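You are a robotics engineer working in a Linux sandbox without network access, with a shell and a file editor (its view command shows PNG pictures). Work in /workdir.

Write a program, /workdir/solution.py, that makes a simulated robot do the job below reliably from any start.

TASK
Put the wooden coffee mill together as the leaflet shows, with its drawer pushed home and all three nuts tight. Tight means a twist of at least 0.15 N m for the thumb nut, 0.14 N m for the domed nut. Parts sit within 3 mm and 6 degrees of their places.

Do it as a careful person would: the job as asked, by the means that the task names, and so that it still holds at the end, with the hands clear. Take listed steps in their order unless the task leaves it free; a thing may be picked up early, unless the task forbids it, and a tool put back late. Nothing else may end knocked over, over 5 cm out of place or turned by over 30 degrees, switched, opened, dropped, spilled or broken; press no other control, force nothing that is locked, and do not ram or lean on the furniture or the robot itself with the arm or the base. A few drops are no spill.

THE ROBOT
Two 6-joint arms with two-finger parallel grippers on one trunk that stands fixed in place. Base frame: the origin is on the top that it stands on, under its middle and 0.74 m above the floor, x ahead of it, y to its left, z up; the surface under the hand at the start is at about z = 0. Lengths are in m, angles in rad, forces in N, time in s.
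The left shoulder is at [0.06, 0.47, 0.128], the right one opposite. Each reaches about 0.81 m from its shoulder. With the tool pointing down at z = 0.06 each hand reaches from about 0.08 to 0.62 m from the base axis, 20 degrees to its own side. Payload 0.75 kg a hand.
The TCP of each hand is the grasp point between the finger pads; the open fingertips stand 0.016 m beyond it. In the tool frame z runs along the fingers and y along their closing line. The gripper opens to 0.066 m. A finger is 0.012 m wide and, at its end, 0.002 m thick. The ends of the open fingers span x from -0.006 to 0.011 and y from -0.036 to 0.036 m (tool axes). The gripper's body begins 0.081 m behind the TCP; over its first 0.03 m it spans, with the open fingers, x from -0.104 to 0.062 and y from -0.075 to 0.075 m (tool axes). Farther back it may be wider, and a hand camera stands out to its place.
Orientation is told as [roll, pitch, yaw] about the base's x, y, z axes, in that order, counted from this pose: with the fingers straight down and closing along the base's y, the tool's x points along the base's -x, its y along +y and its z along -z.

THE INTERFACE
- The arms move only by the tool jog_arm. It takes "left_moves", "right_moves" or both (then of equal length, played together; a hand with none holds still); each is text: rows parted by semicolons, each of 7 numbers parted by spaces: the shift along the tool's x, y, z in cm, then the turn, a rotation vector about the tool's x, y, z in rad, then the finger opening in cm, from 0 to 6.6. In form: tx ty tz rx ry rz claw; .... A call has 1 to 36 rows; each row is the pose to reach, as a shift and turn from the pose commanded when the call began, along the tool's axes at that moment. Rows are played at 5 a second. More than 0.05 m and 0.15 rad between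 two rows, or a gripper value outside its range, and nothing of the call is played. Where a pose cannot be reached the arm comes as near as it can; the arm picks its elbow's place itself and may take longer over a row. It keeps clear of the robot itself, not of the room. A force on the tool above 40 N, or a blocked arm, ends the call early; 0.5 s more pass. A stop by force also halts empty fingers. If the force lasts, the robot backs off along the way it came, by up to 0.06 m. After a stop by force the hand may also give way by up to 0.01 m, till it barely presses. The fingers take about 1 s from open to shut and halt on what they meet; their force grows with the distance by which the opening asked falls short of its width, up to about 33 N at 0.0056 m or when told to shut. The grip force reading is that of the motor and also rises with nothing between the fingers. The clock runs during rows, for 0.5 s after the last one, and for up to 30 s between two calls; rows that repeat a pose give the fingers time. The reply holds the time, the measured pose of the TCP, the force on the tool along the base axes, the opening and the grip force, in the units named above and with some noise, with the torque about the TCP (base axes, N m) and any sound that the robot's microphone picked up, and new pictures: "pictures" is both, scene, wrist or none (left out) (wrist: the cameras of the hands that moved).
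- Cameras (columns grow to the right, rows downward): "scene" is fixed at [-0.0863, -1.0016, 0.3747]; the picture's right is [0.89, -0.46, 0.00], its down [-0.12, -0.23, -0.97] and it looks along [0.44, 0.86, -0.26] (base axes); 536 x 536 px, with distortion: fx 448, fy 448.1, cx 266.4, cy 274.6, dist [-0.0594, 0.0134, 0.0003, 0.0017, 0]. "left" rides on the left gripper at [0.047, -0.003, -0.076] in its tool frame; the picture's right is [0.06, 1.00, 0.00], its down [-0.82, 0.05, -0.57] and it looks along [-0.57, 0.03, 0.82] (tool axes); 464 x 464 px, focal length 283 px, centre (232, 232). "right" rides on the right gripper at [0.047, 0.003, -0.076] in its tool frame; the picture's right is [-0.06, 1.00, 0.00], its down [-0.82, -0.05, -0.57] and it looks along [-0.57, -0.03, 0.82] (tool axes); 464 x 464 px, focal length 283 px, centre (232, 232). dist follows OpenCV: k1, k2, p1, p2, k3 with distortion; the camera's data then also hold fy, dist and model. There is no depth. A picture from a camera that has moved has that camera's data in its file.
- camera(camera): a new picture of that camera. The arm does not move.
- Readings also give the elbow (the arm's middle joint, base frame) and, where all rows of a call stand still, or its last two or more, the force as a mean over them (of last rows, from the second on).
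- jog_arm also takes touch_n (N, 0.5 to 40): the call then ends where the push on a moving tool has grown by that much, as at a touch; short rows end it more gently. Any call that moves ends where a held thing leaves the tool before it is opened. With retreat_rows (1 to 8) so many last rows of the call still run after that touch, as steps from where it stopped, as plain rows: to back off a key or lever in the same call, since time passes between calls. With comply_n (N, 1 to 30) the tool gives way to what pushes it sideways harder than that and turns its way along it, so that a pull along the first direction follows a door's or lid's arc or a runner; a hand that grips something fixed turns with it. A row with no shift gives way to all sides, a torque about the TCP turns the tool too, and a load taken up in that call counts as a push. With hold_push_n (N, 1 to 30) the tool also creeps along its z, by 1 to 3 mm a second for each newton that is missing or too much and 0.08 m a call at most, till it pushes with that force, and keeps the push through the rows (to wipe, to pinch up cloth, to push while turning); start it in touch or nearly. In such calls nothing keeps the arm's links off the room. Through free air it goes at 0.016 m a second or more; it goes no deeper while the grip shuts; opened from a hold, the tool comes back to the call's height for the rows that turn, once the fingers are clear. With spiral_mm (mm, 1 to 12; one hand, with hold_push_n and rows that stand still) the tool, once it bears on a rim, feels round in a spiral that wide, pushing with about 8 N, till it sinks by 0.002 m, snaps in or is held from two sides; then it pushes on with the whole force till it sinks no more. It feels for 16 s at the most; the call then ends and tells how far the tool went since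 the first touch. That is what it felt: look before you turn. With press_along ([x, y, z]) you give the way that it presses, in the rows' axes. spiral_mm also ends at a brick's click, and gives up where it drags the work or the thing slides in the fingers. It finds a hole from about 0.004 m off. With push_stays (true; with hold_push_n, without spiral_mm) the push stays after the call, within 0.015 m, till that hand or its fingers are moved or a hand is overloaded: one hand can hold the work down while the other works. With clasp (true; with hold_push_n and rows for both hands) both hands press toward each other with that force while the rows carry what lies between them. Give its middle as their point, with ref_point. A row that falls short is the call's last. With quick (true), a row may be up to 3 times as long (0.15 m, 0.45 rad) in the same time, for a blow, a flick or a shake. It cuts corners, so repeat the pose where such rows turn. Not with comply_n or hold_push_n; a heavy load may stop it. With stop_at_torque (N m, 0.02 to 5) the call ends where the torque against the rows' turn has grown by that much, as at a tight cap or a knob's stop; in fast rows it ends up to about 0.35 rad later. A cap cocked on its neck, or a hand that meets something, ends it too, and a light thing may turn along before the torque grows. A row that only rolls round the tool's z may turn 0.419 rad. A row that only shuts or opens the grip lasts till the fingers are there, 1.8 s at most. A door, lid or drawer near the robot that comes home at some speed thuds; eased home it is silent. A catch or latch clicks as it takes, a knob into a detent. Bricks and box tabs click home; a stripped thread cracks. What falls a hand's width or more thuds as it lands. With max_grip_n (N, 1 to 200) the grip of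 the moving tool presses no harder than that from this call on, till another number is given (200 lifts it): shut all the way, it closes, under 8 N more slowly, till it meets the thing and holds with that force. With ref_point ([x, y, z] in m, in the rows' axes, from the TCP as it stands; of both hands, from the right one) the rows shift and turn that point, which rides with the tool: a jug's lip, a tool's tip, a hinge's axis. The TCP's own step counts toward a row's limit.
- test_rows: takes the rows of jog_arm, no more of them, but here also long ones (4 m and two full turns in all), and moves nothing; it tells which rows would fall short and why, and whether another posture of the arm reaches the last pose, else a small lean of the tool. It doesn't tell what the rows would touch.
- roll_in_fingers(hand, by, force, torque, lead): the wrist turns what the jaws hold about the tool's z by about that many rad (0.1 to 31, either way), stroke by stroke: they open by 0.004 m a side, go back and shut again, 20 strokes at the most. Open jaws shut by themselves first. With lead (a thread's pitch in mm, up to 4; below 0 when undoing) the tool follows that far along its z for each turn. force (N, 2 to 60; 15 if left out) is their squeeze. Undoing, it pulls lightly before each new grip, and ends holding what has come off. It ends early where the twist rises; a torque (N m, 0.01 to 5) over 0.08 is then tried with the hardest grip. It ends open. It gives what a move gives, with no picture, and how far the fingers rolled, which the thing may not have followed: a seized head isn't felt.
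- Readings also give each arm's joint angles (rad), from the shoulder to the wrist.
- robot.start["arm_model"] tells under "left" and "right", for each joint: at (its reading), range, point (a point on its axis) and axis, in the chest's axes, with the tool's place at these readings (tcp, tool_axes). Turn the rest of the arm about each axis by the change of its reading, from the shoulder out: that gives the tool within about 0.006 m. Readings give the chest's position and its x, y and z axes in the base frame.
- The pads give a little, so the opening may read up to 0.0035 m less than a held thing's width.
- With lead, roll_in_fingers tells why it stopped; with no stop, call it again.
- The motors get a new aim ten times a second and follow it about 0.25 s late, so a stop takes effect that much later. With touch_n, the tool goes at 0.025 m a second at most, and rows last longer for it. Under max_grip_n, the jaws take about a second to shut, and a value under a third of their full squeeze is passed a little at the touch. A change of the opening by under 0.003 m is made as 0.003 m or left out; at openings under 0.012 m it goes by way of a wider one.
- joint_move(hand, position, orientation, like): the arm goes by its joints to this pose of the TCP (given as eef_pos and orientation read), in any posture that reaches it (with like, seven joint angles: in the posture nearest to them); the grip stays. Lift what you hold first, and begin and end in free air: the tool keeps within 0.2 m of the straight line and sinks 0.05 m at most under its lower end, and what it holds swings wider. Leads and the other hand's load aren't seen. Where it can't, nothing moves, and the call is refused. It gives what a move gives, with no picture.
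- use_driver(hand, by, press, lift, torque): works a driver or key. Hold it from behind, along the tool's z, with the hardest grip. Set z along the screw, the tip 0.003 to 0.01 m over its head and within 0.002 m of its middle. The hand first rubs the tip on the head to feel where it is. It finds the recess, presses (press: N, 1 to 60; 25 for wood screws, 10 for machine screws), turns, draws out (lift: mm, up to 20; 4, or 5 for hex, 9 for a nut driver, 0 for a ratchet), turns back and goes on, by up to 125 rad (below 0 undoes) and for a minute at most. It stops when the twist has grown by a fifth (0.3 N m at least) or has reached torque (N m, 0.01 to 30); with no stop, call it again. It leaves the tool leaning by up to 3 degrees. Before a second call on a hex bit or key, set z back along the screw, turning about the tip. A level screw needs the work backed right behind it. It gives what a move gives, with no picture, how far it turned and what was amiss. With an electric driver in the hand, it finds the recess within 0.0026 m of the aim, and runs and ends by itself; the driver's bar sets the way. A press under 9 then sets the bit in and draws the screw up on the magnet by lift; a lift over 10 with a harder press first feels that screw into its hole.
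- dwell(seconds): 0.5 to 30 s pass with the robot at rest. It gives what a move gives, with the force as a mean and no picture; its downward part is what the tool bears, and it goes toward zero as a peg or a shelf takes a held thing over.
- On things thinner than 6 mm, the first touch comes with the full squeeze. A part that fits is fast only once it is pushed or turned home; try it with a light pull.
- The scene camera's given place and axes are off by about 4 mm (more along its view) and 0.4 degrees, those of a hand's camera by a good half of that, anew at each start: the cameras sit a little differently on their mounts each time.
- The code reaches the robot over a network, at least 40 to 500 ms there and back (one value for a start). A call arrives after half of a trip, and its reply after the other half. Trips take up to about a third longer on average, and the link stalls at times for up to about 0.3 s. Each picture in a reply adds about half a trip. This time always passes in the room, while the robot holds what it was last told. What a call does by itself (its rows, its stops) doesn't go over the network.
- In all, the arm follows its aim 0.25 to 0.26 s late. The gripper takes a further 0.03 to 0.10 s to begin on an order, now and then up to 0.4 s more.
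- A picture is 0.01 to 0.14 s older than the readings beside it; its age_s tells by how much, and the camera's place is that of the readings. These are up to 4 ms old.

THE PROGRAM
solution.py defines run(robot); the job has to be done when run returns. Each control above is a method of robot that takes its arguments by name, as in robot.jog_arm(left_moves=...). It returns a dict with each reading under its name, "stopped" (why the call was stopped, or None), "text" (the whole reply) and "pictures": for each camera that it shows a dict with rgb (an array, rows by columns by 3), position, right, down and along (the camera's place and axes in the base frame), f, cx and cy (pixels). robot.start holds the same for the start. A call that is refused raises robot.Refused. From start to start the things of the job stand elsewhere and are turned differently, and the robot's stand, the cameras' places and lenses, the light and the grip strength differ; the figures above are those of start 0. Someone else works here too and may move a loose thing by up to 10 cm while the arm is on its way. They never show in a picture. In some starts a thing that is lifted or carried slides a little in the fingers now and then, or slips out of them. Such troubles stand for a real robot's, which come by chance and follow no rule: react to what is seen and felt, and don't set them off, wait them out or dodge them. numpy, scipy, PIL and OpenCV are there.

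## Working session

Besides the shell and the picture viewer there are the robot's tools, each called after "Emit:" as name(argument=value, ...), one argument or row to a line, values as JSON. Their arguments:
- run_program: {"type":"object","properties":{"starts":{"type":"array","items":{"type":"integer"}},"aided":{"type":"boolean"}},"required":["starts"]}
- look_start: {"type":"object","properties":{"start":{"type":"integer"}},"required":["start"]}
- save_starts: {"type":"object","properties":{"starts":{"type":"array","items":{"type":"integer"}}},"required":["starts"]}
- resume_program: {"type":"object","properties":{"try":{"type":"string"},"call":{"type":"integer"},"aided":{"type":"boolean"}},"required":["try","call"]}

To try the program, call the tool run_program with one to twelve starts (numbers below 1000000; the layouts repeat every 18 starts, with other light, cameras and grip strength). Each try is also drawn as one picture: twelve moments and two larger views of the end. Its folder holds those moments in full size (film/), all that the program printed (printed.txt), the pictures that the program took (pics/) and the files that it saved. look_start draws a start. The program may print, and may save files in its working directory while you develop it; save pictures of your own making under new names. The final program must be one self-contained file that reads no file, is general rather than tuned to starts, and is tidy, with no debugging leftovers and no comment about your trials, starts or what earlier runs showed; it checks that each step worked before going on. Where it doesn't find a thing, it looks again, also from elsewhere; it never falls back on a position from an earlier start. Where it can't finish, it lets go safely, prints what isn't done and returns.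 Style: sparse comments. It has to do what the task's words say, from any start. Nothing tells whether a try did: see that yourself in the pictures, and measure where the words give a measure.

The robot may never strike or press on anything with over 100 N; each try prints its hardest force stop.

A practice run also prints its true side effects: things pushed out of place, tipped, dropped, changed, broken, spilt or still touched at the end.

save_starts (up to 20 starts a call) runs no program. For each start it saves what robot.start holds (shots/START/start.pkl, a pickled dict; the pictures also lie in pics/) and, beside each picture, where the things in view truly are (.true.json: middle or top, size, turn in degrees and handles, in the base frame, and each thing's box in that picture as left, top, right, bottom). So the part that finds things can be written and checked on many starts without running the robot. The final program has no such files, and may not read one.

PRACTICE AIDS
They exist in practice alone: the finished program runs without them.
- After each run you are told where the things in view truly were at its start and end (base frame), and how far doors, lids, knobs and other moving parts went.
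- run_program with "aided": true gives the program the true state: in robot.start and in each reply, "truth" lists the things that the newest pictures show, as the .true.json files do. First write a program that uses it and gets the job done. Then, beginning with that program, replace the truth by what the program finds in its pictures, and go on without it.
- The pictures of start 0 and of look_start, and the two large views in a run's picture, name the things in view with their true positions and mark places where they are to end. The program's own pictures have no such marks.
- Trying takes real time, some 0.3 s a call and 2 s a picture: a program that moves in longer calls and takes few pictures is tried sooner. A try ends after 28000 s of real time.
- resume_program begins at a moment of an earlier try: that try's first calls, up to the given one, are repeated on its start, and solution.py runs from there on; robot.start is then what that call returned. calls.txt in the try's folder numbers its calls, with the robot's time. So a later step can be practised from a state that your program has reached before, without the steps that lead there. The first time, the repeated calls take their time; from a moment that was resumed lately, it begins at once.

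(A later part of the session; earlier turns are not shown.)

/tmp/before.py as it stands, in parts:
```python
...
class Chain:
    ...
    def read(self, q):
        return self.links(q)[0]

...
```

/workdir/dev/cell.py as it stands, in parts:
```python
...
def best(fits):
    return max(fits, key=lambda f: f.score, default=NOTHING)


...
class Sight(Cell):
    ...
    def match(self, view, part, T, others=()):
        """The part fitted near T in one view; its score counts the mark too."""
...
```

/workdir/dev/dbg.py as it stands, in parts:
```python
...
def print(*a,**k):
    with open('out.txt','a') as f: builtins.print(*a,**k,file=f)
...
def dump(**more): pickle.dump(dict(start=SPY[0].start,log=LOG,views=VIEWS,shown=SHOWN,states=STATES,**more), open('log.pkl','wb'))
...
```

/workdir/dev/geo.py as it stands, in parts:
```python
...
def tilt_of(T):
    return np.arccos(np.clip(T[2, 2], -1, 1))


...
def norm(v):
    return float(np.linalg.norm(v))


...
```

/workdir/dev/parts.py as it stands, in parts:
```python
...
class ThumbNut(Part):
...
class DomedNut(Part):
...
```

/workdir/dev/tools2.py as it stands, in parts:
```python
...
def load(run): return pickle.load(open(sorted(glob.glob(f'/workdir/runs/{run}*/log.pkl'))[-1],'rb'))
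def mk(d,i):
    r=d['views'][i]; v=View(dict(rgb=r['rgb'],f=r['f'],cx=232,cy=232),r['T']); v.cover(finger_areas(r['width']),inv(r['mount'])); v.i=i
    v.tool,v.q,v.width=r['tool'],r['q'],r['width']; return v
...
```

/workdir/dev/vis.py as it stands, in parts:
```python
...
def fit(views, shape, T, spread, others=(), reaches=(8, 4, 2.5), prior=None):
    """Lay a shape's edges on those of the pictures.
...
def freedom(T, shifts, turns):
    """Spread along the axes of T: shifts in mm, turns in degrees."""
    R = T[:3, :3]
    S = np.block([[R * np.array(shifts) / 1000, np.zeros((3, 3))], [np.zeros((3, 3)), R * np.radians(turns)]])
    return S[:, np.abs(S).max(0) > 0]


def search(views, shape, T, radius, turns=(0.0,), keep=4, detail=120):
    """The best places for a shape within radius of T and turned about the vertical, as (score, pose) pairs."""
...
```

```bash
cd /workdir && cat dev/vis.py; cat dev/tools.py dev/tools2.py; grep -n "" runs/060_start261/calls.txt | cut -c1-120 | sed -n 1,12p
```

```text
class Shape:
    """A triangle mesh with the edges that can show in a picture."""

    def __init__(self, points, faces, wires=()):
        self.points, self.faces, self.wires = np.array(points, float), np.array(faces, int).reshape(-1, 3), list(wires)
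        a, b, c = self.points[self.faces].transpose(1, 0, 2)
        normals = np.cross(b - a, c - a)
        self.normals = normals / np.maximum(np.linalg.norm(normals, axis=1, keepdims=True), 1e-15)
        sides = {}
        for k, face in enumerate(self.faces.tolist()):
            for i in range(3):
                sides.setdefault(tuple(sorted((face[i], face[i - 1]))), []).append(k)
        pairs = [(e, f) for e, f in sides.items() if len(f) == 2]
        self.ends = np.array([e for e, _ in pairs] + self.wires, int).reshape(-1, 2)
        self.beside = np.array([f for _, f in pairs], int).reshape(-1, 2)
        self.crease = np.einsum('ij,ij->i', *self.normals[self.beside].transpose(1, 0, 2)) < 0.85

    def __add__(self, other):
        n = len(self.points)
        return Shape(np.vstack([self.points, other.points]), np.vstack([self.faces, other.faces + n]),
                     self.wires + [(i + n, j + n) for i, j in other.wires])

    def at(self, T):
        return Shape(apply(T, self.points), self.faces, self.wires)

    def outline(self, eye):
        front = np.einsum('ij,ij->i', self.normals, eye - self.points[self.faces[:, 0]]) > 0
        a, b = front[self.beside].T
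        return self.ends[np.r_[(a != b) | (self.crease & a), np.ones(len(self.wires), bool)]], front


def loft(rings, closed=False):
    """Skin over rings of points that run counter-clockwise, from the lowest ring up."""
    m, n = len(rings), len(rings[0])
    faces = []
    for k in range(m if closed else m - 1):
        lo, hi = k * n, (k + 1) % m * n
        for i in range(n):
            j = (i + 1) % n
            faces += [(lo + i, lo + j, hi + j), (lo + i, hi + j, hi + i)]
    points = np.vstack(rings)
    if not closed:
        points = np.vstack([points, rings[0].mean(0), rings[-1].mean(0)])
        for i in range(n):
            j = (i + 1) % n
            faces += [(m * n, j, i), (m * n + 1, (m - 1) * n + i, (m - 1) * n + j)]
    return Shape(points, faces)


def circle(r, z, x=0.0, y=0.0, n=36):
    a = np.arange(n) * 2 * np.pi / n
    return np.c_[x + r * np.cos(a), y + r * np.sin(a), np.full(n, z)] / 1000


def oblong(x0, x1, y0, y1, z):
    return np.array([(x0, y0, z), (x1, y0, z), (x1, y1, z), (x0, y1, z)]) / 1000


def lathe(profile, x=0.0, y=0.0, closed=False, n=36):
    return loft([circle(r, z, x, y, n) for r, z in profile], closed)


def block(x0, x1, y0, y1, z0, z1):
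    return loft([oblong(x0, x1, y0, y1, z) for z in (z0, z1)])


def slab(x0, x1, y0, y1, z0, z1, edge, corner=None):
    """A block with rounded edges and corners."""
    corner = edge + 0.1 if corner is None else corner
    a = (np.arange(16) % 4 / 3 + np.arange(16) // 4) * np.pi / 2
    centres = np.repeat([(x1 - corner, y1 - corner), (x0 + corner, y1 - corner),
                         (x0 + corner, y0 + corner), (x1 - corner, y0 + corner)], 4, 0)
    b = np.radians([0, 30, 60, 90])
    levels = [(edge * (1 - np.sin(t)), z0 + edge * (1 - np.cos(t))) for t in b]
    levels += [(edge * (1 - np.cos(t)), z1 - edge * (1 - np.sin(t))) for t in b]
    return loft([np.c_[centres + (corner - inset) * np.c_[np.cos(a), np.sin(a)], np.full(16, z)] / 1000
                 for inset, z in levels])


def wire(points, closed=True):
    n = len(points)
    return Shape(points, [], [(i, (i + 1) % n) for i in range(n if closed else n - 1)])


def hidden(points, scene):
    """Which points (camera frame) lie behind a face of the (shape, pose in the camera frame) pairs."""
    out = np.zeros(len(points), bool)
    rays = points.astype(np.float32)
    reach = 1 - 0.0007 / np.linalg.norm(points, axis=1)
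    for shape, T in scene:
        a, b, c = apply(T, shape.points)[shape.faces].transpose(1, 0, 2)
        volume = np.einsum('ij,ij->i', a, np.cross(b, c))
        front = volume < 0
        a, b, c, volume = a[front], b[front], c[front], volume[front]
        u, v, w = (rays @ np.cross(p, q).T.astype(np.float32) for p, q in ((a, b), (b, c), (c, a)))
        i, j = np.nonzero((u <= 0) & (v <= 0) & (w <= 0))
        near = volume[j] > (u[i, j] + v[i, j] + w[i, j]) * reach[i]
        out[i[near]] = True
    return out


class View:
    """A hand camera's picture, with the camera's pose and the area that the fingers cover."""

    def __init__(self, picture, T):
        self.rgb = np.asarray(picture['rgb'])
        self.image = cv2.GaussianBlur(self.rgb.astype(np.float32), (0, 0), 0.6)
        self.f, self.centre = picture['f'], np.array([picture['cx'], picture['cy']]) - 0.5
        self.T = T
        self.covered = np.zeros(self.rgb.shape[:2], np.uint8)
        self.maps = None

    def pixels(self, points):
        return self.f * points[..., :2] / np.maximum(points[..., 2:], 1e-3) + self.centre

    def project(self, points):
        return self.pixels(apply(inv(self.T), points))

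    def cover(self, areas, T):
        for points in areas:
            uv = np.clip(self.pixels(apply(T, points)), -3000, 3000)
            cv2.fillConvexPoly(self.covered, cv2.convexHull(np.round(uv).astype(np.int32)), 1)
        self.covered = cv2.dilate(self.covered, np.ones((7, 7), np.uint8))

    def edge_maps(self):
        """Edge strength in eight directions, spread by a few pixels."""
        if self.maps is None:
            gx, gy = (cv2.Sobel(self.image, cv2.CV_32F, *d) / 8 for d in ((1, 0), (0, 1)))
            floor = 8 + 0.25 * self.image.mean(2)
            maps = []
            for a in np.arange(8) * np.pi / 8:
                across, along = (np.linalg.norm(gx * np.cos(b) + gy * np.sin(b), axis=2) for b in (a, a + np.pi / 2))
                g = np.maximum(across - along, 0) ** 2
                g = (g / (g + floor)).astype(np.float32)
                g = cv2.GaussianBlur(cv2.dilate(g, np.ones((3, 3))), (0, 0), 1.2) - 0.5 * cv2.GaussianBlur(g, (0, 0), 6)
                g[self.covered > 0] = 0.15
                maps.append(g)
            self.maps = maps
        return self.maps

    def free(self, uv):
        h, w = self.covered.shape
        u, v = np.round(uv).astype(int).T
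        inside = (u > 2) & (v > 2) & (u < w - 3) & (v < h - 3)
        return inside & (self.covered[np.clip(v, 0, h - 1), np.clip(u, 0, w - 1)] == 0)

    def samples(self, shape, T, others=(), spacing=3.0, everywhere=False):
        """Visible edge points of a shape: their two mesh points and the share between them."""
        M = inv(self.T) @ T
        ends, _ = shape.outline(inv(M)[:3, 3])
        P = apply(M, shape.points)[ends]
        ahead = P[..., 2].min(1) > 0.02
        ends, P = ends[ahead], P[ahead]
        length = np.minimum(np.linalg.norm(np.diff(self.pixels(P), axis=1)[:, 0], axis=1), 1500)
        total = np.r_[0, np.cumsum(length)]
        s = np.arange(spacing / 2, total[-1], spacing)
        k = np.searchsorted(total, s, 'right') - 1
        t = (s - total[k]) / length[k]
        points = P[k, 0] + (P[k, 1] - P[k, 0]) * t[:, None]
        keep = np.nonzero(self.free(self.pixels(points)) | everywhere)[0]
        scene = [(shape, M)] + [(o, inv(self.T) @ To) for o, To in others]
        keep = keep[~hidden(points[keep], scene)]
        return ends[k[keep]], t[keep]

    def trace(self, points, ends, t):
        """World points, pixels and edge normals of samples."""
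        a, b = points[ends].transpose(1, 0, 2)
        P = a + (b - a) * t[:, None]
        d = self.project(b) - self.project(a)
        d /= np.maximum(np.linalg.norm(d, axis=1, keepdims=True), 1e-9)
        return P, self.project(P), np.c_[-d[:, 1], d[:, 0]]

    def edges(self, uv, normals, reach):
        """Offsets and strengths of the colour edges along each normal."""
        s = np.arange(-reach - 1.5, reach + 1.6, 0.5)
        line = uv[:, None] + normals[:, None] * s[None, :, None]
        along = np.c_[normals[:, 1], -normals[:, 0]][:, None]
        colour = sum(cv2.remap(self.image, (line + k * along).astype(np.float32), None, cv2.INTER_CUBIC,
                               borderMode=cv2.BORDER_REPLICATE) for k in (-1.3, 0, 1.3)) / 3
        step = colour[:, 2:] - colour[:, :-2]
        grey = step.mean(2, keepdims=True)
        g = np.sqrt(grey[..., 0] ** 2 + 3 * ((step - grey) ** 2).sum(2))
        left, mid, right = g[:, :-2], g[:, 1:-1], g[:, 2:]
        peak = (mid >= left) & (mid > right) & self.free(line[:, 2:-2].reshape(-1, 2)).reshape(mid.shape)
        offset = s[2:-2] + 0.25 * (left - right) / np.minimum(left + right - 2 * mid, -1e-6)
        floor = 8 + 0.25 * colour[:, 2:-2].mean(2)
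        return offset, np.where(peak, mid ** 2 / (mid ** 2 + floor), 0)

    def jacobian(self, P, normals, pivot):
        """Pixel motion along the normals for a shift and a turn about pivot, in world axes."""
        C = apply(inv(self.T), P)
        g = np.c_[normals, -(normals * C[:, :2]).sum(1) / C[:, 2]] * (self.f / C[:, 2:]) @ self.T[:3, :3].T
        return np.c_[g, np.cross(P - pivot, g)]


def pick_edges(offset, strength, predicted, sigma):
    r = offset - predicted[:, None]
    w = strength * np.exp(-0.5 * (r / sigma) ** 2)
    k = w.argmax(1)
    rows = np.arange(len(k))
    return offset[rows, k], w[rows, k]


class Fit:
    def __init__(self, T, score, count, covariance=None):
        self.T, self.score, self.count, self.covariance = T, score, count, covariance


def fit(views, shape, T, spread, others=(), reaches=(8, 4, 2.5), prior=None):
    """Lay a shape's edges on those of the pictures.

    spread: 6 x k matrix, the one-sigma shifts and turns (world axes, about T's origin) that the pose may take.
    """
    prior = T if prior is None else prior
    x = np.linalg.lstsq(spread, difference(T, prior), rcond=None)[0]
    H, score, count = np.eye(len(x)), 0.0, 0
    for reach in reaches:
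        T = moved(prior, spread @ x)
        parts = []
        for view in views:
            P, uv, normals = view.trace(apply(T, shape.points), *view.samples(shape, T, others))
            if len(P):
                parts.append((*view.edges(uv, normals, reach), view.jacobian(P, normals, T[:3, 3]) @ spread))
        if not parts:
            return Fit(T, 0.0, 0, spread @ spread.T)
        offset, strength, J = (np.vstack(p) for p in zip(*parts))
        dx = np.zeros(len(x))
        for sigma in np.geomspace(reach * 0.6, max(0.6, reach * 0.2), 7):
            target, w = pick_edges(offset, strength, J @ dx, sigma)
            w = w / (4 * sigma ** 2)
            H = (J.T * w) @ J + np.eye(len(x))
            dx = np.linalg.solve(H, (J.T * w) @ target - x)
        x = x + dx
        score, count = pick_edges(offset, strength, J @ dx, 0.8)[1].mean(), len(J)
    return Fit(moved(prior, spread @ x), score, count, spread @ np.linalg.inv(H) @ spread.T)


def freedom(T, shifts, turns):
    """Spread along the axes of T: shifts in mm, turns in degrees."""
    R = T[:3, :3]
    S = np.block([[R * np.array(shifts) / 1000, np.zeros((3, 3))], [np.zeros((3, 3)), R * np.radians(turns)]])
    return S[:, np.abs(S).max(0) > 0]


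def search(views, shape, T, radius, turns=(0.0,), keep=4, detail=120):
    """The best places for a shape within radius of T and turned about the vertical, as (score, pose) pairs."""
    step = 2.5 * min(norm(T[:3, 3] - view.T[:3, 3]) / view.f for view in views)
    line = np.arange(-int(radius / step), int(radius / step) + 1) * step
    grid = np.stack([*np.meshgrid(line, line), np.zeros((len(line),) * 2)], -1).reshape(-1, 3)
    found = []
    for turn in turns:
        Tt = moved(T, np.array([0, 0, 0, 0, 0, turn]))
        scores = np.zeros((len(line),) * 2, np.float32)
        for view in views:
            P, _, normals = view.trace(apply(Tt, shape.points), *view.samples(shape, Tt, everywhere=True))
            if len(P) < 10:
                continue
            maps = view.edge_maps()
            some = np.linspace(0, len(P) - 1, min(len(P), detail)).astype(int)
            bins = np.round(np.arctan2(*normals[some].T[::-1]) * 8 / np.pi).astype(int) % 8
            K = np.array([[view.f, 0, view.centre[0]], [0, view.f, view.centre[1]], [0, 0, 1]])
            warp, seen = np.c_[K @ view.T[:2, :3].T * step, np.zeros(3)], np.zeros_like(scores)
            for direction, corner in zip(bins, apply(inv(view.T), P[some] + grid[0]) @ K.T):
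                warp[:, 2] = corner
                seen += cv2.warpPerspective(maps[direction], warp, seen.shape, flags=cv2.WARP_INVERSE_MAP,
                                            borderValue=0.15)
            seen /= len(some)
            scores += seen if len(views) == 1 else 0.5 * (seen + cv2.dilate(seen, np.ones((3, 3))))
        peaks = np.nonzero((scores == cv2.dilate(scores, np.ones((7, 7)))).ravel())[0]
        for k in peaks[np.argsort(-scores.ravel()[peaks])[:keep]]:
            found.append((scores.ravel()[k] / len(views), shift(*grid[k]) @ Tt))
    return sorted(found, key=lambda f: -f[0])[:keep]


def spread_of(covariance):
    values, vectors = np.linalg.eigh(covariance)
    return vectors * np.sqrt(np.maximum(values, 1e-14))


def about(spread, T, pivot):
    """A spread whose turns go about pivot, told about the origin of T."""
    return np.vstack([spread[:3] + np.cross(spread[3:].T, T[:3, 3] - pivot).T, spread[3:]])
import pickle, glob, json, sys
from PIL import Image, ImageDraw
for _f in ('geo','kin','vis'): exec(open(f'/workdir/dev/{_f}.py').read())
np.set_printoptions(precision=4,suppress=True,linewidth=200)
def cam_pose(c): 
    return pose(Rot.from_matrix(np.array([c['right'],c['down'],c['along']]).T).as_matrix(), c['position'])
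def load(run):
    d=pickle.load(open(glob.glob(f'/workdir/runs/{run}*/log.pkl')[0],'rb'))
    return d
def truth(reply):
    T={}
    for t in reply['truth']: T[t['name'] if t['name'] not in T else t['name']+'2']=t
    return T
def tpose(t): return spin(np.radians(t['yaw']), (t['centre'][0],t['centre'][1],t['foot_top_z'][0]))
def draw(view, items, scale=2, crop=None, others=(), rot=True, pad=25, gain=1):
    im=cv2.resize(np.clip(view.rgb*float(gain),0,255).astype(np.uint8),None,fx=scale,fy=scale,interpolation=cv2.INTER_CUBIC)
    allp=[]
    for k,(shape,T) in enumerate(items):
        P,uv,n=view.trace(apply(T,shape.points),*view.samples(shape,T,list(others)+[it for j,it in enumerate(items) if j!=k],spacing=5/scale))
        allp.append(uv)
        for u in (uv+0.5)*scale-0.5:
            a,b=int(round(u[0])),int(round(u[1])); im[b:b+1,a:a+1]=[(0,255,0),(0,255,255),(255,0,255),(255,255,255)][k%4]
    if crop=='auto':
        uv=np.vstack(allp); lo=np.maximum(uv.min(0)-pad,0).astype(int); hi=(uv.max(0)+pad).astype(int); crop=(lo[0],lo[1],hi[0],hi[1])
    if crop is not None: im=im[crop[1]*scale:crop[3]*scale,crop[0]*scale:crop[2]*scale]
    return im[::-1,::-1] if rot else im
def sheet(ims,out='/workdir/v/a.png',cols=3,labels=None):
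    rows=[ims[i:i+cols] for i in range(0,len(ims),cols)]
    W=max(sum(i.shape[1] for i in r) for r in rows); H=sum(max(i.shape[0] for i in r) for r in rows)
    M=np.zeros((H,W,3),np.uint8); y=0; k=0
    for r in rows:
        x=0
        for i in r:
            M[y:y+i.shape[0],x:x+i.shape[1]]=i
            if labels: cv2.putText(M,str(labels[k]),(x+3,y+14),0,0.5,(0,255,0),1)
            x+=i.shape[1]; k+=1
        y+=max(i.shape[0] for i in r)
    Image.fromarray(M).save(out)
def finger_mask(view):
    g=cv2.GaussianBlur(view.rgb,(0,0),1).astype(int)
    m=np.zeros(g.shape[:2],np.uint8)
    cv2.fillPoly(m,[np.array([(0,215),(138,165),(152,215),(50,464),(0,464)]),np.array([(464,215),(325,165),(312,215),(410,464),(464,464)])],1)
    view.covered=m
def shift_search(view, shape, T, reach=40, others=()):
    P,uv,n=view.trace(apply(T,shape.points),*view.samples(shape,T,others,spacing=4))
    gx=cv2.Sobel(view.image,cv2.CV_32F,1,0,ksize=3)/8; gy=cv2.Sobel(view.image,cv2.CV_32F,0,1,ksize=3)/8
    maps=[]
    for k in range(8):
        a=k*np.pi/8; g=np.linalg.norm(gx*np.cos(a)+gy*np.sin(a),axis=2); h=np.linalg.norm(-gx*np.sin(a)+gy*np.cos(a),axis=2)
        g=np.maximum(g-h,0); g=g*g/(g*g+60); g[view.covered>0]=0.1
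        maps.append(np.pad(cv2.GaussianBlur(cv2.dilate(g,np.ones((3,3))),(0,0),1.5),reach))
    b=np.round(np.arctan2(n[:,1],n[:,0])/(np.pi/8)).astype(int)%8
    S=np.zeros((2*reach+1,2*reach+1))
    for (u,v),k in zip(np.round(uv).astype(int),b): S+=maps[k][v:v+2*reach+1,u:u+2*reach+1]
    dv,du=np.array(np.unravel_index(S.argmax(),S.shape))-reach
    return np.array([du,dv]),S.max()/len(uv)
def align_cam(view, shape, T, reach=40):
    # turn the camera so that the shape lies on the picture
    best=None; T0=view.T
    for roll in (0,-0.04,0.04):
        view.T=T0@pose(rotation((0,0,roll)))
        d,s=shift_search(view,shape,T,reach)
        if best is None or s>best[0]: best=(s,view.T@pose(rotation((d[1]/view.f,-d[0]/view.f,0))))
    view.T=best[1]
    return best[0]
def bundle(build, p, free, obs, reaches=(6,6,4,4,3,3,2.5,2.5), psig=3.0, verbose=True):
    """obs: list of dict(view, T, spread, others). Fits free parameters and each pose."""
    p=dict(p); p0=dict(p)
    for o in obs: o.setdefault('prior',o['T']); o.setdefault('x',np.zeros(o['spread'].shape[1]))
    for reach in reaches:
        S=build(p); dP=[]
        for k in free:
            q=dict(p); q[k]+=0.05; dP.append((build(q).points-S.points)/0.05)
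        rows=[]
        for o in obs:
            v=o['view']; T=o['T']; ends,t=v.samples(S,T,o.get('others',()),spacing=2)
            P,uv,n=v.trace(apply(T,S.points),ends,t)
            if len(P)==0: rows.append(None); continue
            J=v.jacobian(P,n,T[:3,3])
            Jp=np.array([((d[ends[:,0]]*(1-t[:,None])+d[ends[:,1]]*t[:,None])@T[:3,:3].T*J[:,:3]).sum(1) for d in dP]).T.reshape(len(P),len(free))
            rows.append((*v.edges(uv,n,reach),J@o['spread'],Jp))
        dp=np.zeros(len(free)); dx=[np.zeros(len(o['x'])) for o in obs]
        for sigma in np.geomspace(reach*0.6,max(0.6,reach*0.2),6):
            A=np.eye(len(free))/psig**2; b=-np.array([p[k]-p0[k] for k in free])/psig**2; back=[]
            for o,r,d in zip(obs,rows,dx):
                if r is None: back.append(None); continue
                tg,w=pick_edges(r[0],r[1],r[2]@d+r[3]@dp,sigma); w=w/(4*sigma**2)
                Hx=np.linalg.inv((r[2].T*w)@r[2]+np.eye(len(d))); Hxp=(r[2].T*w)@r[3]; bx=(r[2].T*w)@tg-o['x']
                A+=(r[3].T*w)@r[3]-Hxp.T@Hx@Hxp; b+=(r[3].T*w)@tg-Hxp.T@Hx@bx; back.append((Hx,Hxp,bx))
                o['score']=(w*4*sigma**2).mean()
            dp=np.linalg.solve(A,b)
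            dx=[d if k is None else k[0]@(k[2]-k[1]@dp) for k,d in zip(back,dx)]
        for k,d in zip(free,dp): p[k]+=d
        for o,d in zip(obs,dx): o['x']=o['x']+d; o['T']=moved(o['prior'],o['spread']@o['x'])
    sd=np.sqrt(np.diag(np.linalg.inv(A)))
    if verbose: print(', '.join(f'{k}={p[k]:.2f}({s:.2f})' for k,s in zip(free,sd)), '| scores', np.round([o.get('score',0) for o in obs],2))
    return p
import pickle, glob, json, sys
from PIL import Image
for _f in ('geo','vis','parts','kin','arm','cell','job'): exec(open(f'/workdir/dev/{_f}.py').read())
_t=open('/workdir/dev/tools.py').read(); exec(_t[_t.index('np.set_print'):])
def load(run): return pickle.load(open(sorted(glob.glob(f'/workdir/runs/{run}*/log.pkl'))[-1],'rb'))
def mk(d,i):
    r=d['views'][i]; v=View(dict(rgb=r['rgb'],f=r['f'],cx=232,cy=232),r['T']); v.cover(finger_areas(r['width']),inv(r['mount'])); v.i=i
    v.tool,v.q,v.width=r['tool'],r['q'],r['width']; return v
def note(*a,**k): print(*a)
1:1 4.4 s jog_arm
2:2 8.0 s jog_arm
3:3 8.3 s camera
4:4 12.3 s jog_arm
5:5 12.5 s camera
6:6 15.8 s jog_arm
7:7 16.1 s camera
8:8 20.8 s jog_arm
9:9 21.1 s camera
10:10 24.4 s jog_arm
11:11 24.7 s camera
12:12 27.9 s jog_arm
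```

```bash
cd /workdir && export OMP_NUM_THREADS=1 && ./b m13 && echo built
```

```text
ok 2228 lines
built
```

Emit:
run_program(
  starts=[261],
  aided=true,
)

```text
start 261: the program ran to its end; ended at 131 s after 63 calls; force stops 0; side effects: none; picture: runs/061_start261/film.png
truly, at the start (base frame, m): mill box middle [0.226, -0.077, 0.077], turned -65.0 degrees; grounds drawer middle [0.28, 0.3, 0.031], turned -94.0 degrees; burr ring middle [0.397, 0.307, 0.027], turned -94.0 degrees; burr shaft middle [0.375, 0.208, 0.075], turned -94.0 degrees; brass hopper middle [0.241, 0.168, 0.027], turned -94.0 degrees; shaft bridge middle [0.417, -0.332, 0.026], turned -82.0 degrees; notched collar middle [0.311, -0.438, 0.015], turned -82.0 degrees; mill crank middle [0.339, -0.337, 0.04], turned -82.0 degrees; domed nut middle [0.244, -0.397, 0.02], turned -82.0 degrees; thumb nut middle [0.237, -0.277, 0.016], turned -82.0 degrees; thumb nut middle [0.246, -0.336, 0.016], turned -82.0 degrees; mill fittings board middle [0.328, -0.345, 0.011], turned -82.0 degrees; mill parts board middle [0.316, 0.232, 0.012], turned -94.0 degrees; box mill leaflet middle [0.62, -0.388, 0.133], turned -87.0 degrees
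truly, at the end (base frame, m): mill box middle [0.226, -0.077, 0.077], turned -65.0 degrees; grounds drawer middle [0.28, 0.3, 0.031], turned -94.0 degrees; burr ring middle [0.397, 0.307, 0.027], turned -94.0 degrees; burr shaft middle [0.375, 0.208, 0.075], turned -94.0 degrees; brass hopper middle [0.241, 0.168, 0.027], turned -94.0 degrees; shaft bridge middle [0.417, -0.332, 0.026], turned -82.0 degrees; notched collar middle [0.311, -0.438, 0.015], turned -82.0 degrees; mill crank middle [0.339, -0.337, 0.04], turned -82.0 degrees; domed nut middle [0.244, -0.397, 0.02], turned -82.0 degrees; thumb nut middle [0.237, -0.277, 0.016], turned -82.0 degrees; thumb nut middle [0.246, -0.336, 0.016], turned -82.0 degrees; mill fittings board middle [0.328, -0.345, 0.011], turned -82.0 degrees; mill parts board middle [0.316, 0.232, 0.012], turned -94.0 degrees; box mill leaflet middle [0.62, -0.388, 0.133], turned -87.0 degrees
```

```bash
cd /workdir && cp dev/final_060.py solution.py && ls runs | tail -3 && grep -h "survey\|cal " runs/061*/out.txt
```

```text
060_start270
060_start271
061_start261
[26] cal right 10 views, misfit 1.7
[34] survey board 0.73
[34] survey bridge 0.70 0.70 0.39 0.33 0.32
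[34] survey thumb nut 0.64 0.59 0.54 0.53 0.37
[34] survey thumb nut 0.64 0.59 0.54 0.53 0.37
[34] survey collar 0.61 0.54 0.51 0.31 0.28
[34] survey crank 0.64 0.64 0.47 0.43 0.32
[34] survey domed nut 0.54 0.52 0.51 0.43 0.35
[54] cal left 7 views, misfit 1.7
[62] survey board 0.75
[62] survey drawer 0.74 0.74 0.45 0.42 0.37
[62] survey burr ring 0.78 0.35 0.32 0.31 0.29
[62] survey burr shaft 0.79 0.69 0.66 0.33 0.31
[62] survey hopper 0.74 0.34 0.32 0.30 0.28
== STATE cal call 63 t 131.0
```

```bash
cd /workdir && export OMP_NUM_THREADS=1 && cat > dev/k1.py <<'E'
exec(open('/workdir/dev/tools2.py').read())
d=load(sys.argv[1])
s=pickle.loads(d['states']['cal'])
for n,p in zip('box drawer ring shaft hopper bridge nut nut collar crank dome'.split(),s['parts']): print(n,(p['T'][:3,3]*1000).round(1))
print([(i,v['n'],v['call']) for i,v in enumerate(d['views'])])
E
python3 dev/k1.py 061
```

```text
box [228.6 -74.6   0. ]
drawer [283.1 302.5  10. ]
ring [400.4 309.4  10. ]
shaft [378.1 209.4  12. ]
hopper [243.8 169.2  10. ]
bridge [ 415.1 -322.    22. ]
nut [ 243.5 -329.4   10. ]
nut [ 233.7 -270.1   10. ]
collar [ 311.  -430.3   10. ]
crank [ 330.1 -284.9   20. ]
dome [ 243.8 -389.9   10. ]
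[(0, 'right', 3), (1, 'right', 5), (2, 'right', 7), (3, 'right', 9), (4, 'right', 11), (5, 'right', 13), (6, 'right', 15), (7, 'right', 17), (8, 'right', 19), (9, 'right', 21), (10, 'right', 24), (11, 'right', 26), (12, 'right', 28), (13, 'right', 30), (14, 'right', 32), (15, 'right', 34), (16, 'left', 37), (17, 'left', 39), (18, 'left', 41), (19, 'left', 43), (20, 'left', 45), (21, 'left', 47), (22, 'left', 49), (23, 'left', 52), (24, 'left', 54), (25, 'left', 56), (26, 'left', 58), (27, 'left', 60), (28, 'left', 62)]
```

```bash
cd /workdir && python3 - <<'E'
import json,glob,re
fs=sorted(glob.glob('runs/060_start261/pics/*_right.json'),key=lambda f:int(re.findall(r'(\d+)_right',f)[0]))
for f in fs:
    j=json.load(open(f)); n=int(re.findall(r'(\d+)_right',f)[0])
    p=j.get('position'); a=j.get('along')
    if n<900: print(n,[round(x,3) for x in p],[round(x,2) for x in a])
E
```

```text
0 [0.249, -0.342, 0.33] [0.57, -0.04, -0.82]
4 [0.146, -0.244, 0.296] [0.33, 0.68, -0.66]
6 [0.274, -0.229, 0.303] [-0.13, 0.56, -0.82]
9 [0.336, -0.15, 0.298] [-0.42, 0.3, -0.85]
11 [0.183, -0.157, 0.296] [0.26, 0.37, -0.89]
14 [0.096, -0.131, 0.285] [0.61, 0.23, -0.76]
17 [0.1, -0.049, 0.282] [0.6, -0.13, -0.79]
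19 [0.018, -0.143, 0.211] [0.86, 0.32, -0.4]
22 [0.126, -0.301, 0.194] [0.4, 0.85, -0.36]
24 [0.267, -0.305, 0.215] [-0.15, 0.85, -0.5]
27 [0.172, -0.188, 0.249] [0.32, 0.57, -0.76]
31 [0.275, -0.315, 0.302] [0.4, 0.1, -0.91]
33 [0.275, -0.315, 0.303] [0.41, 0.1, -0.91]
36 [0.22, -0.385, 0.287] [0.37, -0.1, -0.92]
38 [0.223, -0.266, 0.284] [0.38, -0.09, -0.92]
41 [0.237, -0.452, 0.259] [0.44, 0.33, -0.84]
43 [0.261, -0.479, 0.274] [0.09, 0.43, -0.9]
83 [0.205, -0.131, 0.214] [-0.16, 0.52, -0.84]
95 [0.245, -0.105, 0.214] [-0.18, 0.51, -0.84]
100 [0.304, -0.363, 0.311] [-0.03, 0.68, -0.73]
118 [0.302, -0.364, 0.313] [-0.03, 0.69, -0.73]
138 [0.302, -0.364, 0.314] [-0.03, 0.69, -0.73]
147 [0.302, -0.364, 0.314] [-0.03, 0.69, -0.73]
161 [0.24, -0.104, 0.213] [-0.17, 0.51, -0.84]
174 [0.205, -0.129, 0.216] [-0.08, 0.54, -0.84]
286 [0.418, -0.364, 0.15] [-0.05, 0.53, -0.85]
288 [0.42, -0.373, 0.132] [-0.05, 0.54, -0.84]
296 [0.423, -0.373, 0.14] [-0.06, 0.52, -0.85]
298 [0.255, -0.148, 0.285] [-0.06, 0.52, -0.85]
300 [0.246, -0.118, 0.284] [-0.06, 0.55, -0.84]
321 [0.248, -0.119, 0.242] [-0.06, 0.54, -0.84]
324 [0.2, -0.301, 0.14] [0.46, 0.37, -0.81]
326 [0.205, -0.308, 0.122] [0.45, 0.37, -0.81]
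336 [0.203, -0.307, 0.13] [0.44, 0.36, -0.82]
338 [0.256, -0.15, 0.266] [-0.06, 0.52, -0.85]
340 [0.235, -0.072, 0.266] [-0.06, 0.56, -0.83]
358 [0.255, 0.012, 0.238] [-0.31, -0.45, -0.84]
392 [0.256, 0.013, 0.23] [-0.31, -0.47, -0.83]
401 [0.254, 0.01, 0.228] [-0.32, -0.46, -0.83]
412 [0.255, 0.01, 0.252] [-0.33, -0.47, -0.82]
415 [0.21, -0.412, 0.141] [0.52, 0.23, -0.82]
417 [0.207, -0.419, 0.122] [0.51, 0.25, -0.82]
425 [0.203, -0.419, 0.13] [0.51, 0.24, -0.82]
427 [0.245, -0.168, 0.264] [0.09, 0.53, -0.84]
430 [0.248, -0.168, 0.257] [0.08, 0.54, -0.83]
445 [0.285, -0.089, 0.233] [-0.38, -0.43, -0.82]
504 [0.284, -0.09, 0.234] [-0.37, -0.42, -0.83]
512 [0.281, -0.092, 0.231] [-0.37, -0.42, -0.83]
545 [0.283, -0.091, 0.232] [-0.37, -0.42, -0.83]
552 [0.282, -0.093, 0.231] [-0.38, -0.42, -0.83]
581 [0.283, -0.091, 0.233] [-0.37, -0.42, -0.83]
588 [0.281, -0.094, 0.231] [-0.37, -0.42, -0.83]
621 [0.284, -0.092, 0.232] [-0.37, -0.42, -0.83]
631 [0.143, -0.267, 0.307] [0.37, 0.62, -0.69]
633 [0.186, -0.178, 0.295] [0.31, 0.48, -0.82]
635 [0.296, -0.174, 0.3] [-0.22, 0.46, -0.86]
637 [0.121, -0.084, 0.295] [0.61, 0.03, -0.79]
639 [0.148, -0.312, 0.287] [0.39, -0.08, -0.92]
641 [0.143, -0.189, 0.281] [0.4, -0.07, -0.91]
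643 [0.165, -0.377, 0.257] [0.46, 0.35, -0.82]
646 [0.19, -0.404, 0.273] [0.11, 0.44, -0.89]
648 [0.175, -0.386, 0.147] [0.5, 0.28, -0.82]
650 [0.251, -0.428, 0.152] [0.01, 0.52, -0.85]
652 [0.168, -0.295, 0.146] [0.55, -0.25, -0.79]
654 [0.183, -0.177, 0.296] [0.32, 0.47, -0.82]
656 [0.297, -0.177, 0.3] [-0.23, 0.47, -0.85]
658 [0.121, -0.083, 0.293] [0.61, 0.03, -0.79]
660 [0.217, -0.38, 0.287] [0.38, -0.09, -0.92]
662 [0.216, -0.26, 0.286] [0.39, -0.08, -0.92]
664 [0.234, -0.444, 0.258] [0.43, 0.34, -0.84]
666 [0.26, -0.474, 0.274] [0.09, 0.43, -0.9]
668 [0.036, -0.208, 0.284] [0.41, -0.05, -0.91]
670 [0.037, -0.083, 0.285] [0.41, -0.05, -0.91]
672 [0.059, -0.27, 0.251] [0.47, 0.39, -0.79]
674 [0.082, -0.298, 0.271] [0.12, 0.48, -0.87]
676 [0.154, -0.234, 0.149] [0.28, 0.49, -0.82]
678 [0.259, -0.256, 0.14] [-0.34, 0.55, -0.76]
681 [0.099, -0.165, 0.143] [0.61, 0.07, -0.79]
683 [0.072, -0.074, 0.145] [0.59, 0.16, -0.79]
685 [0.068, 0.033, 0.136] [0.57, -0.45, -0.69]
687 [0.073, -0.053, 0.171] [0.54, 0.02, -0.84]
689 [0.118, -0.248, 0.111] [0.27, 0.83, -0.5]
691 [0.052, -0.111, 0.138] [0.7, 0.18, -0.69]
693 [0.062, 0.021, 0.125] [0.63, -0.52, -0.58]
695 [0.154, -0.385, 0.149] [0.48, 0.32, -0.82]
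697 [0.237, -0.42, 0.15] [-0.03, 0.53, -0.85]
699 [0.141, -0.295, 0.146] [0.57, -0.2, -0.79]
701 [0.285, -0.206, 0.284] [0.39, -0.08, -0.92]
703 [0.287, -0.081, 0.283] [0.39, -0.09, -0.92]
705 [0.304, -0.271, 0.257] [0.46, 0.35, -0.82]
707 [0.33, -0.297, 0.274] [0.1, 0.44, -0.89]
709 [0.255, -0.338, 0.146] [0.52, 0.25, -0.82]
711 [0.332, -0.387, 0.152] [0.04, 0.53, -0.85]
713 [0.25, -0.248, 0.144] [0.54, -0.28, -0.79]
716 [0.324, -0.341, 0.151] [0.54, 0.19, -0.82]
718 [0.379, -0.476, 0.111] [0.11, 0.83, -0.54]
720 [0.332, -0.249, 0.146] [0.5, -0.35, -0.79]
724 [0.143, -0.268, 0.306] [0.37, 0.62, -0.7]
726 [0.215, -0.379, 0.288] [0.37, -0.08, -0.93]
728 [0.218, -0.259, 0.285] [0.39, -0.08, -0.92]
730 [0.235, -0.444, 0.257] [0.44, 0.33, -0.84]
732 [0.26, -0.474, 0.277] [0.09, 0.43, -0.9]
734 [0.171, -0.385, 0.147] [0.5, 0.28, -0.82]
736 [0.25, -0.427, 0.151] [0.01, 0.53, -0.85]
738 [0.164, -0.295, 0.146] [0.56, -0.25, -0.79]
740 [0.184, -0.178, 0.297] [0.32, 0.47, -0.82]
742 [0.297, -0.174, 0.299] [-0.23, 0.47, -0.86]
744 [0.122, -0.084, 0.294] [0.61, 0.03, -0.79]
746 [0.04, -0.206, 0.281] [0.41, -0.05, -0.91]
748 [0.036, -0.084, 0.283] [0.41, -0.05, -0.91]
750 [0.06, -0.269, 0.252] [0.47, 0.38, -0.8]
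752 [0.082, -0.298, 0.271] [0.12, 0.47, -0.87]
755 [0.155, -0.234, 0.146] [0.28, 0.49, -0.82]
757 [0.259, -0.253, 0.144] [-0.35, 0.55, -0.76]
759 [0.101, -0.162, 0.144] [0.61, 0.07, -0.79]
761 [0.074, -0.074, 0.143] [0.6, 0.15, -0.79]
763 [0.069, 0.03, 0.136] [0.57, -0.45, -0.68]
765 [0.041, -0.057, 0.168] [0.65, 0.05, -0.76]
767 [0.287, -0.204, 0.288] [0.39, -0.09, -0.92]
769 [0.286, -0.082, 0.283] [0.39, -0.08, -0.92]
771 [0.307, -0.27, 0.256] [0.45, 0.35, -0.82]
773 [0.33, -0.296, 0.274] [0.1, 0.44, -0.89]
775 [0.326, -0.249, 0.145] [0.5, -0.35, -0.79]
777 [0.356, -0.319, 0.18] [0.31, 0.05, -0.95]
779 [0.474, -0.361, 0.152] [-0.4, 0.33, -0.85]
783 [0.144, -0.268, 0.306] [0.37, 0.62, -0.69]
785 [0.215, -0.379, 0.287] [0.37, -0.09, -0.93]
787 [0.215, -0.258, 0.284] [0.39, -0.08, -0.92]
789 [0.235, -0.445, 0.258] [0.44, 0.33, -0.84]
791 [0.26, -0.473, 0.275] [0.08, 0.43, -0.9]
793 [0.173, -0.384, 0.148] [0.5, 0.29, -0.82]
796 [0.25, -0.425, 0.152] [0.0, 0.53, -0.85]
798 [0.162, -0.292, 0.146] [0.56, -0.25, -0.79]
800 [0.186, -0.178, 0.297] [0.32, 0.48, -0.82]
802 [0.296, -0.176, 0.299] [-0.23, 0.46, -0.86]
804 [0.121, -0.082, 0.293] [0.61, 0.03, -0.79]
806 [0.039, -0.205, 0.283] [0.42, -0.05, -0.91]
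808 [0.038, -0.087, 0.282] [0.4, -0.05, -0.91]
810 [0.058, -0.269, 0.252] [0.47, 0.37, -0.8]
812 [0.083, -0.297, 0.271] [0.12, 0.47, -0.87]
814 [0.153, -0.233, 0.147] [0.28, 0.5, -0.82]
816 [0.275, -0.273, 0.131] [-0.41, 0.63, -0.66]
818 [0.1, -0.163, 0.142] [0.61, 0.06, -0.79]
820 [0.074, -0.074, 0.144] [0.59, 0.15, -0.79]
822 [0.07, 0.032, 0.137] [0.56, -0.46, -0.69]
824 [0.042, -0.058, 0.168] [0.65, 0.05, -0.76]
826 [0.116, -0.25, 0.112] [0.26, 0.83, -0.5]
828 [0.049, -0.114, 0.137] [0.7, 0.19, -0.69]
830 [0.079, 0.001, 0.137] [0.55, -0.47, -0.69]
832 [0.289, -0.203, 0.284] [0.39, -0.09, -0.92]
834 [0.284, -0.08, 0.281] [0.39, -0.09, -0.92]
836 [0.306, -0.27, 0.256] [0.45, 0.35, -0.82]
839 [0.33, -0.296, 0.273] [0.1, 0.44, -0.89]
841 [0.255, -0.34, 0.149] [0.51, 0.26, -0.82]
843 [0.33, -0.384, 0.149] [0.04, 0.52, -0.85]
845 [0.251, -0.248, 0.146] [0.54, -0.29, -0.79]
849 [0.143, -0.267, 0.307] [0.38, 0.62, -0.69]
851 [0.218, -0.38, 0.288] [0.37, -0.09, -0.93]
853 [0.215, -0.258, 0.285] [0.39, -0.09, -0.92]
855 [0.236, -0.445, 0.256] [0.44, 0.34, -0.83]
857 [0.259, -0.473, 0.275] [0.08, 0.43, -0.9]
859 [0.171, -0.384, 0.149] [0.5, 0.28, -0.82]
861 [0.25, -0.425, 0.15] [0.01, 0.53, -0.85]
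863 [0.163, -0.293, 0.146] [0.55, -0.25, -0.8]
865 [0.185, -0.178, 0.296] [0.32, 0.48, -0.82]
867 [0.296, -0.175, 0.298] [-0.23, 0.46, -0.85]
869 [0.122, -0.085, 0.294] [0.61, 0.03, -0.79]
871 [0.038, -0.204, 0.283] [0.41, -0.05, -0.91]
873 [0.035, -0.087, 0.282] [0.41, -0.05, -0.91]
875 [0.057, -0.269, 0.252] [0.46, 0.38, -0.8]
877 [0.084, -0.297, 0.272] [0.12, 0.47, -0.87]
879 [0.156, -0.235, 0.148] [0.28, 0.5, -0.82]
881 [0.258, -0.254, 0.143] [-0.34, 0.54, -0.77]
884 [0.101, -0.163, 0.145] [0.61, 0.07, -0.79]
886 [0.073, -0.073, 0.143] [0.6, 0.15, -0.79]
888 [0.069, 0.031, 0.136] [0.57, -0.45, -0.69]
890 [0.041, -0.057, 0.167] [0.66, 0.05, -0.75]
892 [0.286, -0.205, 0.287] [0.39, -0.09, -0.92]
894 [0.284, -0.082, 0.283] [0.39, -0.09, -0.92]
896 [0.305, -0.27, 0.255] [0.46, 0.35, -0.82]
898 [0.33, -0.296, 0.273] [0.1, 0.44, -0.89]
```

```bash
cd /workdir && python3 - <<'E'
from PIL import Image
import numpy as np
ims=[np.array(Image.open(f'runs/060_start261/pics/{n:03d}_right.png').convert('RGB'))[::-1,::-1] for n in (36,38,41,324,415,417)]
M=np.vstack([np.hstack(ims[:3]),np.hstack(ims[3:])]); Image.fromarray(M).save('v/a.png')
E
```

```text
(no output)
```

View /workdir/v/a.png

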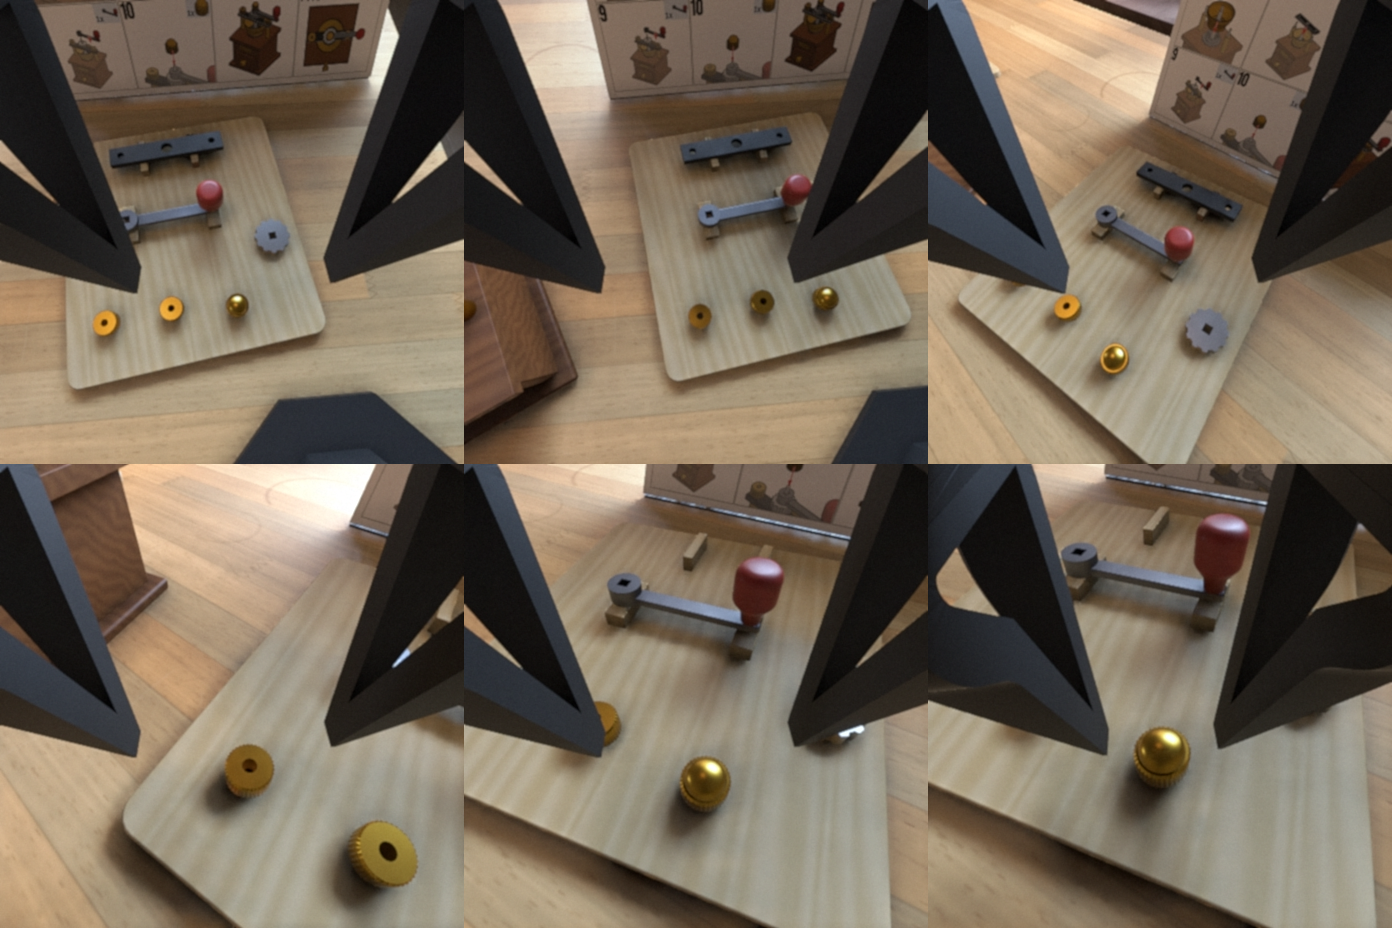

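```bash
cd /workdir && export OMP_NUM_THREADS=1 && nproc && ls runs/*/log.pkl | wc -l && cat > dev/k2.py <<'E'
exec(open('/workdir/dev/tools2.py').read())
out=[]
for f in sorted(glob.glob('/workdir/runs/0[2-6]*/log.pkl')):
    try: d=pickle.load(open(f,'rb'))
    except Exception as e: print(f,e); continue
    for k,s in enumerate(d.get('shown',[])):
        if len(s)<4: continue
        i,items,T,tag=s
        if tag=='refind' and items[0][0] in('ThumbNut','DomedNut'):
            r=dict(d['views'][i]); r.pop('truth',None)
            out.append((f.split('/')[-2],k,items[0][0],items[0][1],T,r))
print(len(out), len({o[0] for o in out}), sum(o[2]=='DomedNut' for o in out))
pickle.dump(out,open('/tmp/nutviews.pkl','wb'))
E
python3 dev/k2.py
```

```text
1
99
333 47 92
```

```bash
cd /workdir && export OMP_NUM_THREADS=1 && cat > dev/k3.py <<'E'
exec(open('/workdir/dev/tools2.py').read())
import time
data=pickle.load(open('/tmp/nutviews.pkl','rb'))
class S(Sight):
    def __init__(s): pass
sg=S(); P={'ThumbNut':ThumbNut(0),'DomedNut':DomedNut()}
rows=[]; t0=time.time()
for run,k,kind,T,VT,r in data:
    if tilt_of(T)>0.1 or T[2,3]>0.03: continue
    v=mk(dict(views=[r]),0); v.T=VT
    sc={}
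    for n,p in P.items():
        places=search([v],p.shape,T,0.012,(0,),keep=6)
        f=best(sg.match(v,p,X) for _,X in places)
        m=fit([v],p.mark,f.T,freedom(T,(0.2,0.2,0),(0,0,0)),[(p.shape,f.T)],(2.5,))
        sc[n]=(f.score,m.score)
    rows.append((run,k,kind,norm(VT[:3,3]-T[:3,3]),*sc['ThumbNut'],*sc['DomedNut']))
pickle.dump(rows,open('/tmp/nutrows.pkl','wb'))
print(time.time()-t0)
for kind in P:
    A=np.array([r[3:] for r in rows if r[2]==kind])
    for lo,hi in((0,0.142),(0.142,1)):
        B=A[(A[:,0]>lo)&(A[:,0]<=hi)]
        print(kind,lo,len(B))
        for name,x in(('thumb',B[:,1]),('tmark',B[:,2]),('dome',B[:,3]),('dmark',B[:,4]),('t-d',B[:,1]-B[:,3])): print('  ',name,np.percentile(x,[0,2,10,50,90,98,100]).round(2))
E
python3 dev/k3.py
```

```text
78.56737685203552
ThumbNut 0 130
   thumb [0.04 0.67 0.73 0.78 0.81 0.83 0.83]
   tmark [0.04 0.8  0.92 0.97 0.98 0.98 0.99]
   dome [0.04 0.33 0.35 0.41 0.45 0.47 0.49]
   dmark [0.04 0.06 0.1  0.21 0.25 0.26 0.28]
   t-d [0.   0.3  0.34 0.37 0.4  0.43 0.43]
ThumbNut 0.142 69
   thumb [0.03 0.28 0.68 0.76 0.8  0.83 0.83]
   tmark [0.04 0.35 0.87 0.97 0.98 0.99 0.99]
   dome [0.04 0.15 0.32 0.37 0.41 0.43 0.45]
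   dmark [0.04 0.05 0.08 0.14 0.21 0.23 0.24]
   t-d [-0.01  0.1   0.34  0.39  0.43  0.44  0.44]
DomedNut 0 61
   thumb [0.39 0.41 0.43 0.49 0.56 0.58 0.6 ]
   tmark [0.11 0.12 0.17 0.23 0.32 0.36 0.42]
   dome [0.48 0.5  0.6  0.69 0.75 0.76 0.82]
   dmark [0.44 0.45 0.56 0.71 0.8  0.84 0.85]
   t-d [-0.28 -0.28 -0.24 -0.2  -0.11 -0.07 -0.06]
DomedNut 0.142 29
   thumb [0.03 0.24 0.41 0.48 0.54 0.54 0.55]
   tmark [0.05 0.12 0.21 0.25 0.32 0.36 0.38]
   dome [0.03 0.26 0.47 0.64 0.71 0.76 0.77]
   dmark [0.04 0.23 0.41 0.66 0.76 0.85 0.9 ]
   t-d [-0.28 -0.26 -0.22 -0.16 -0.05 -0.    0.  ]
```

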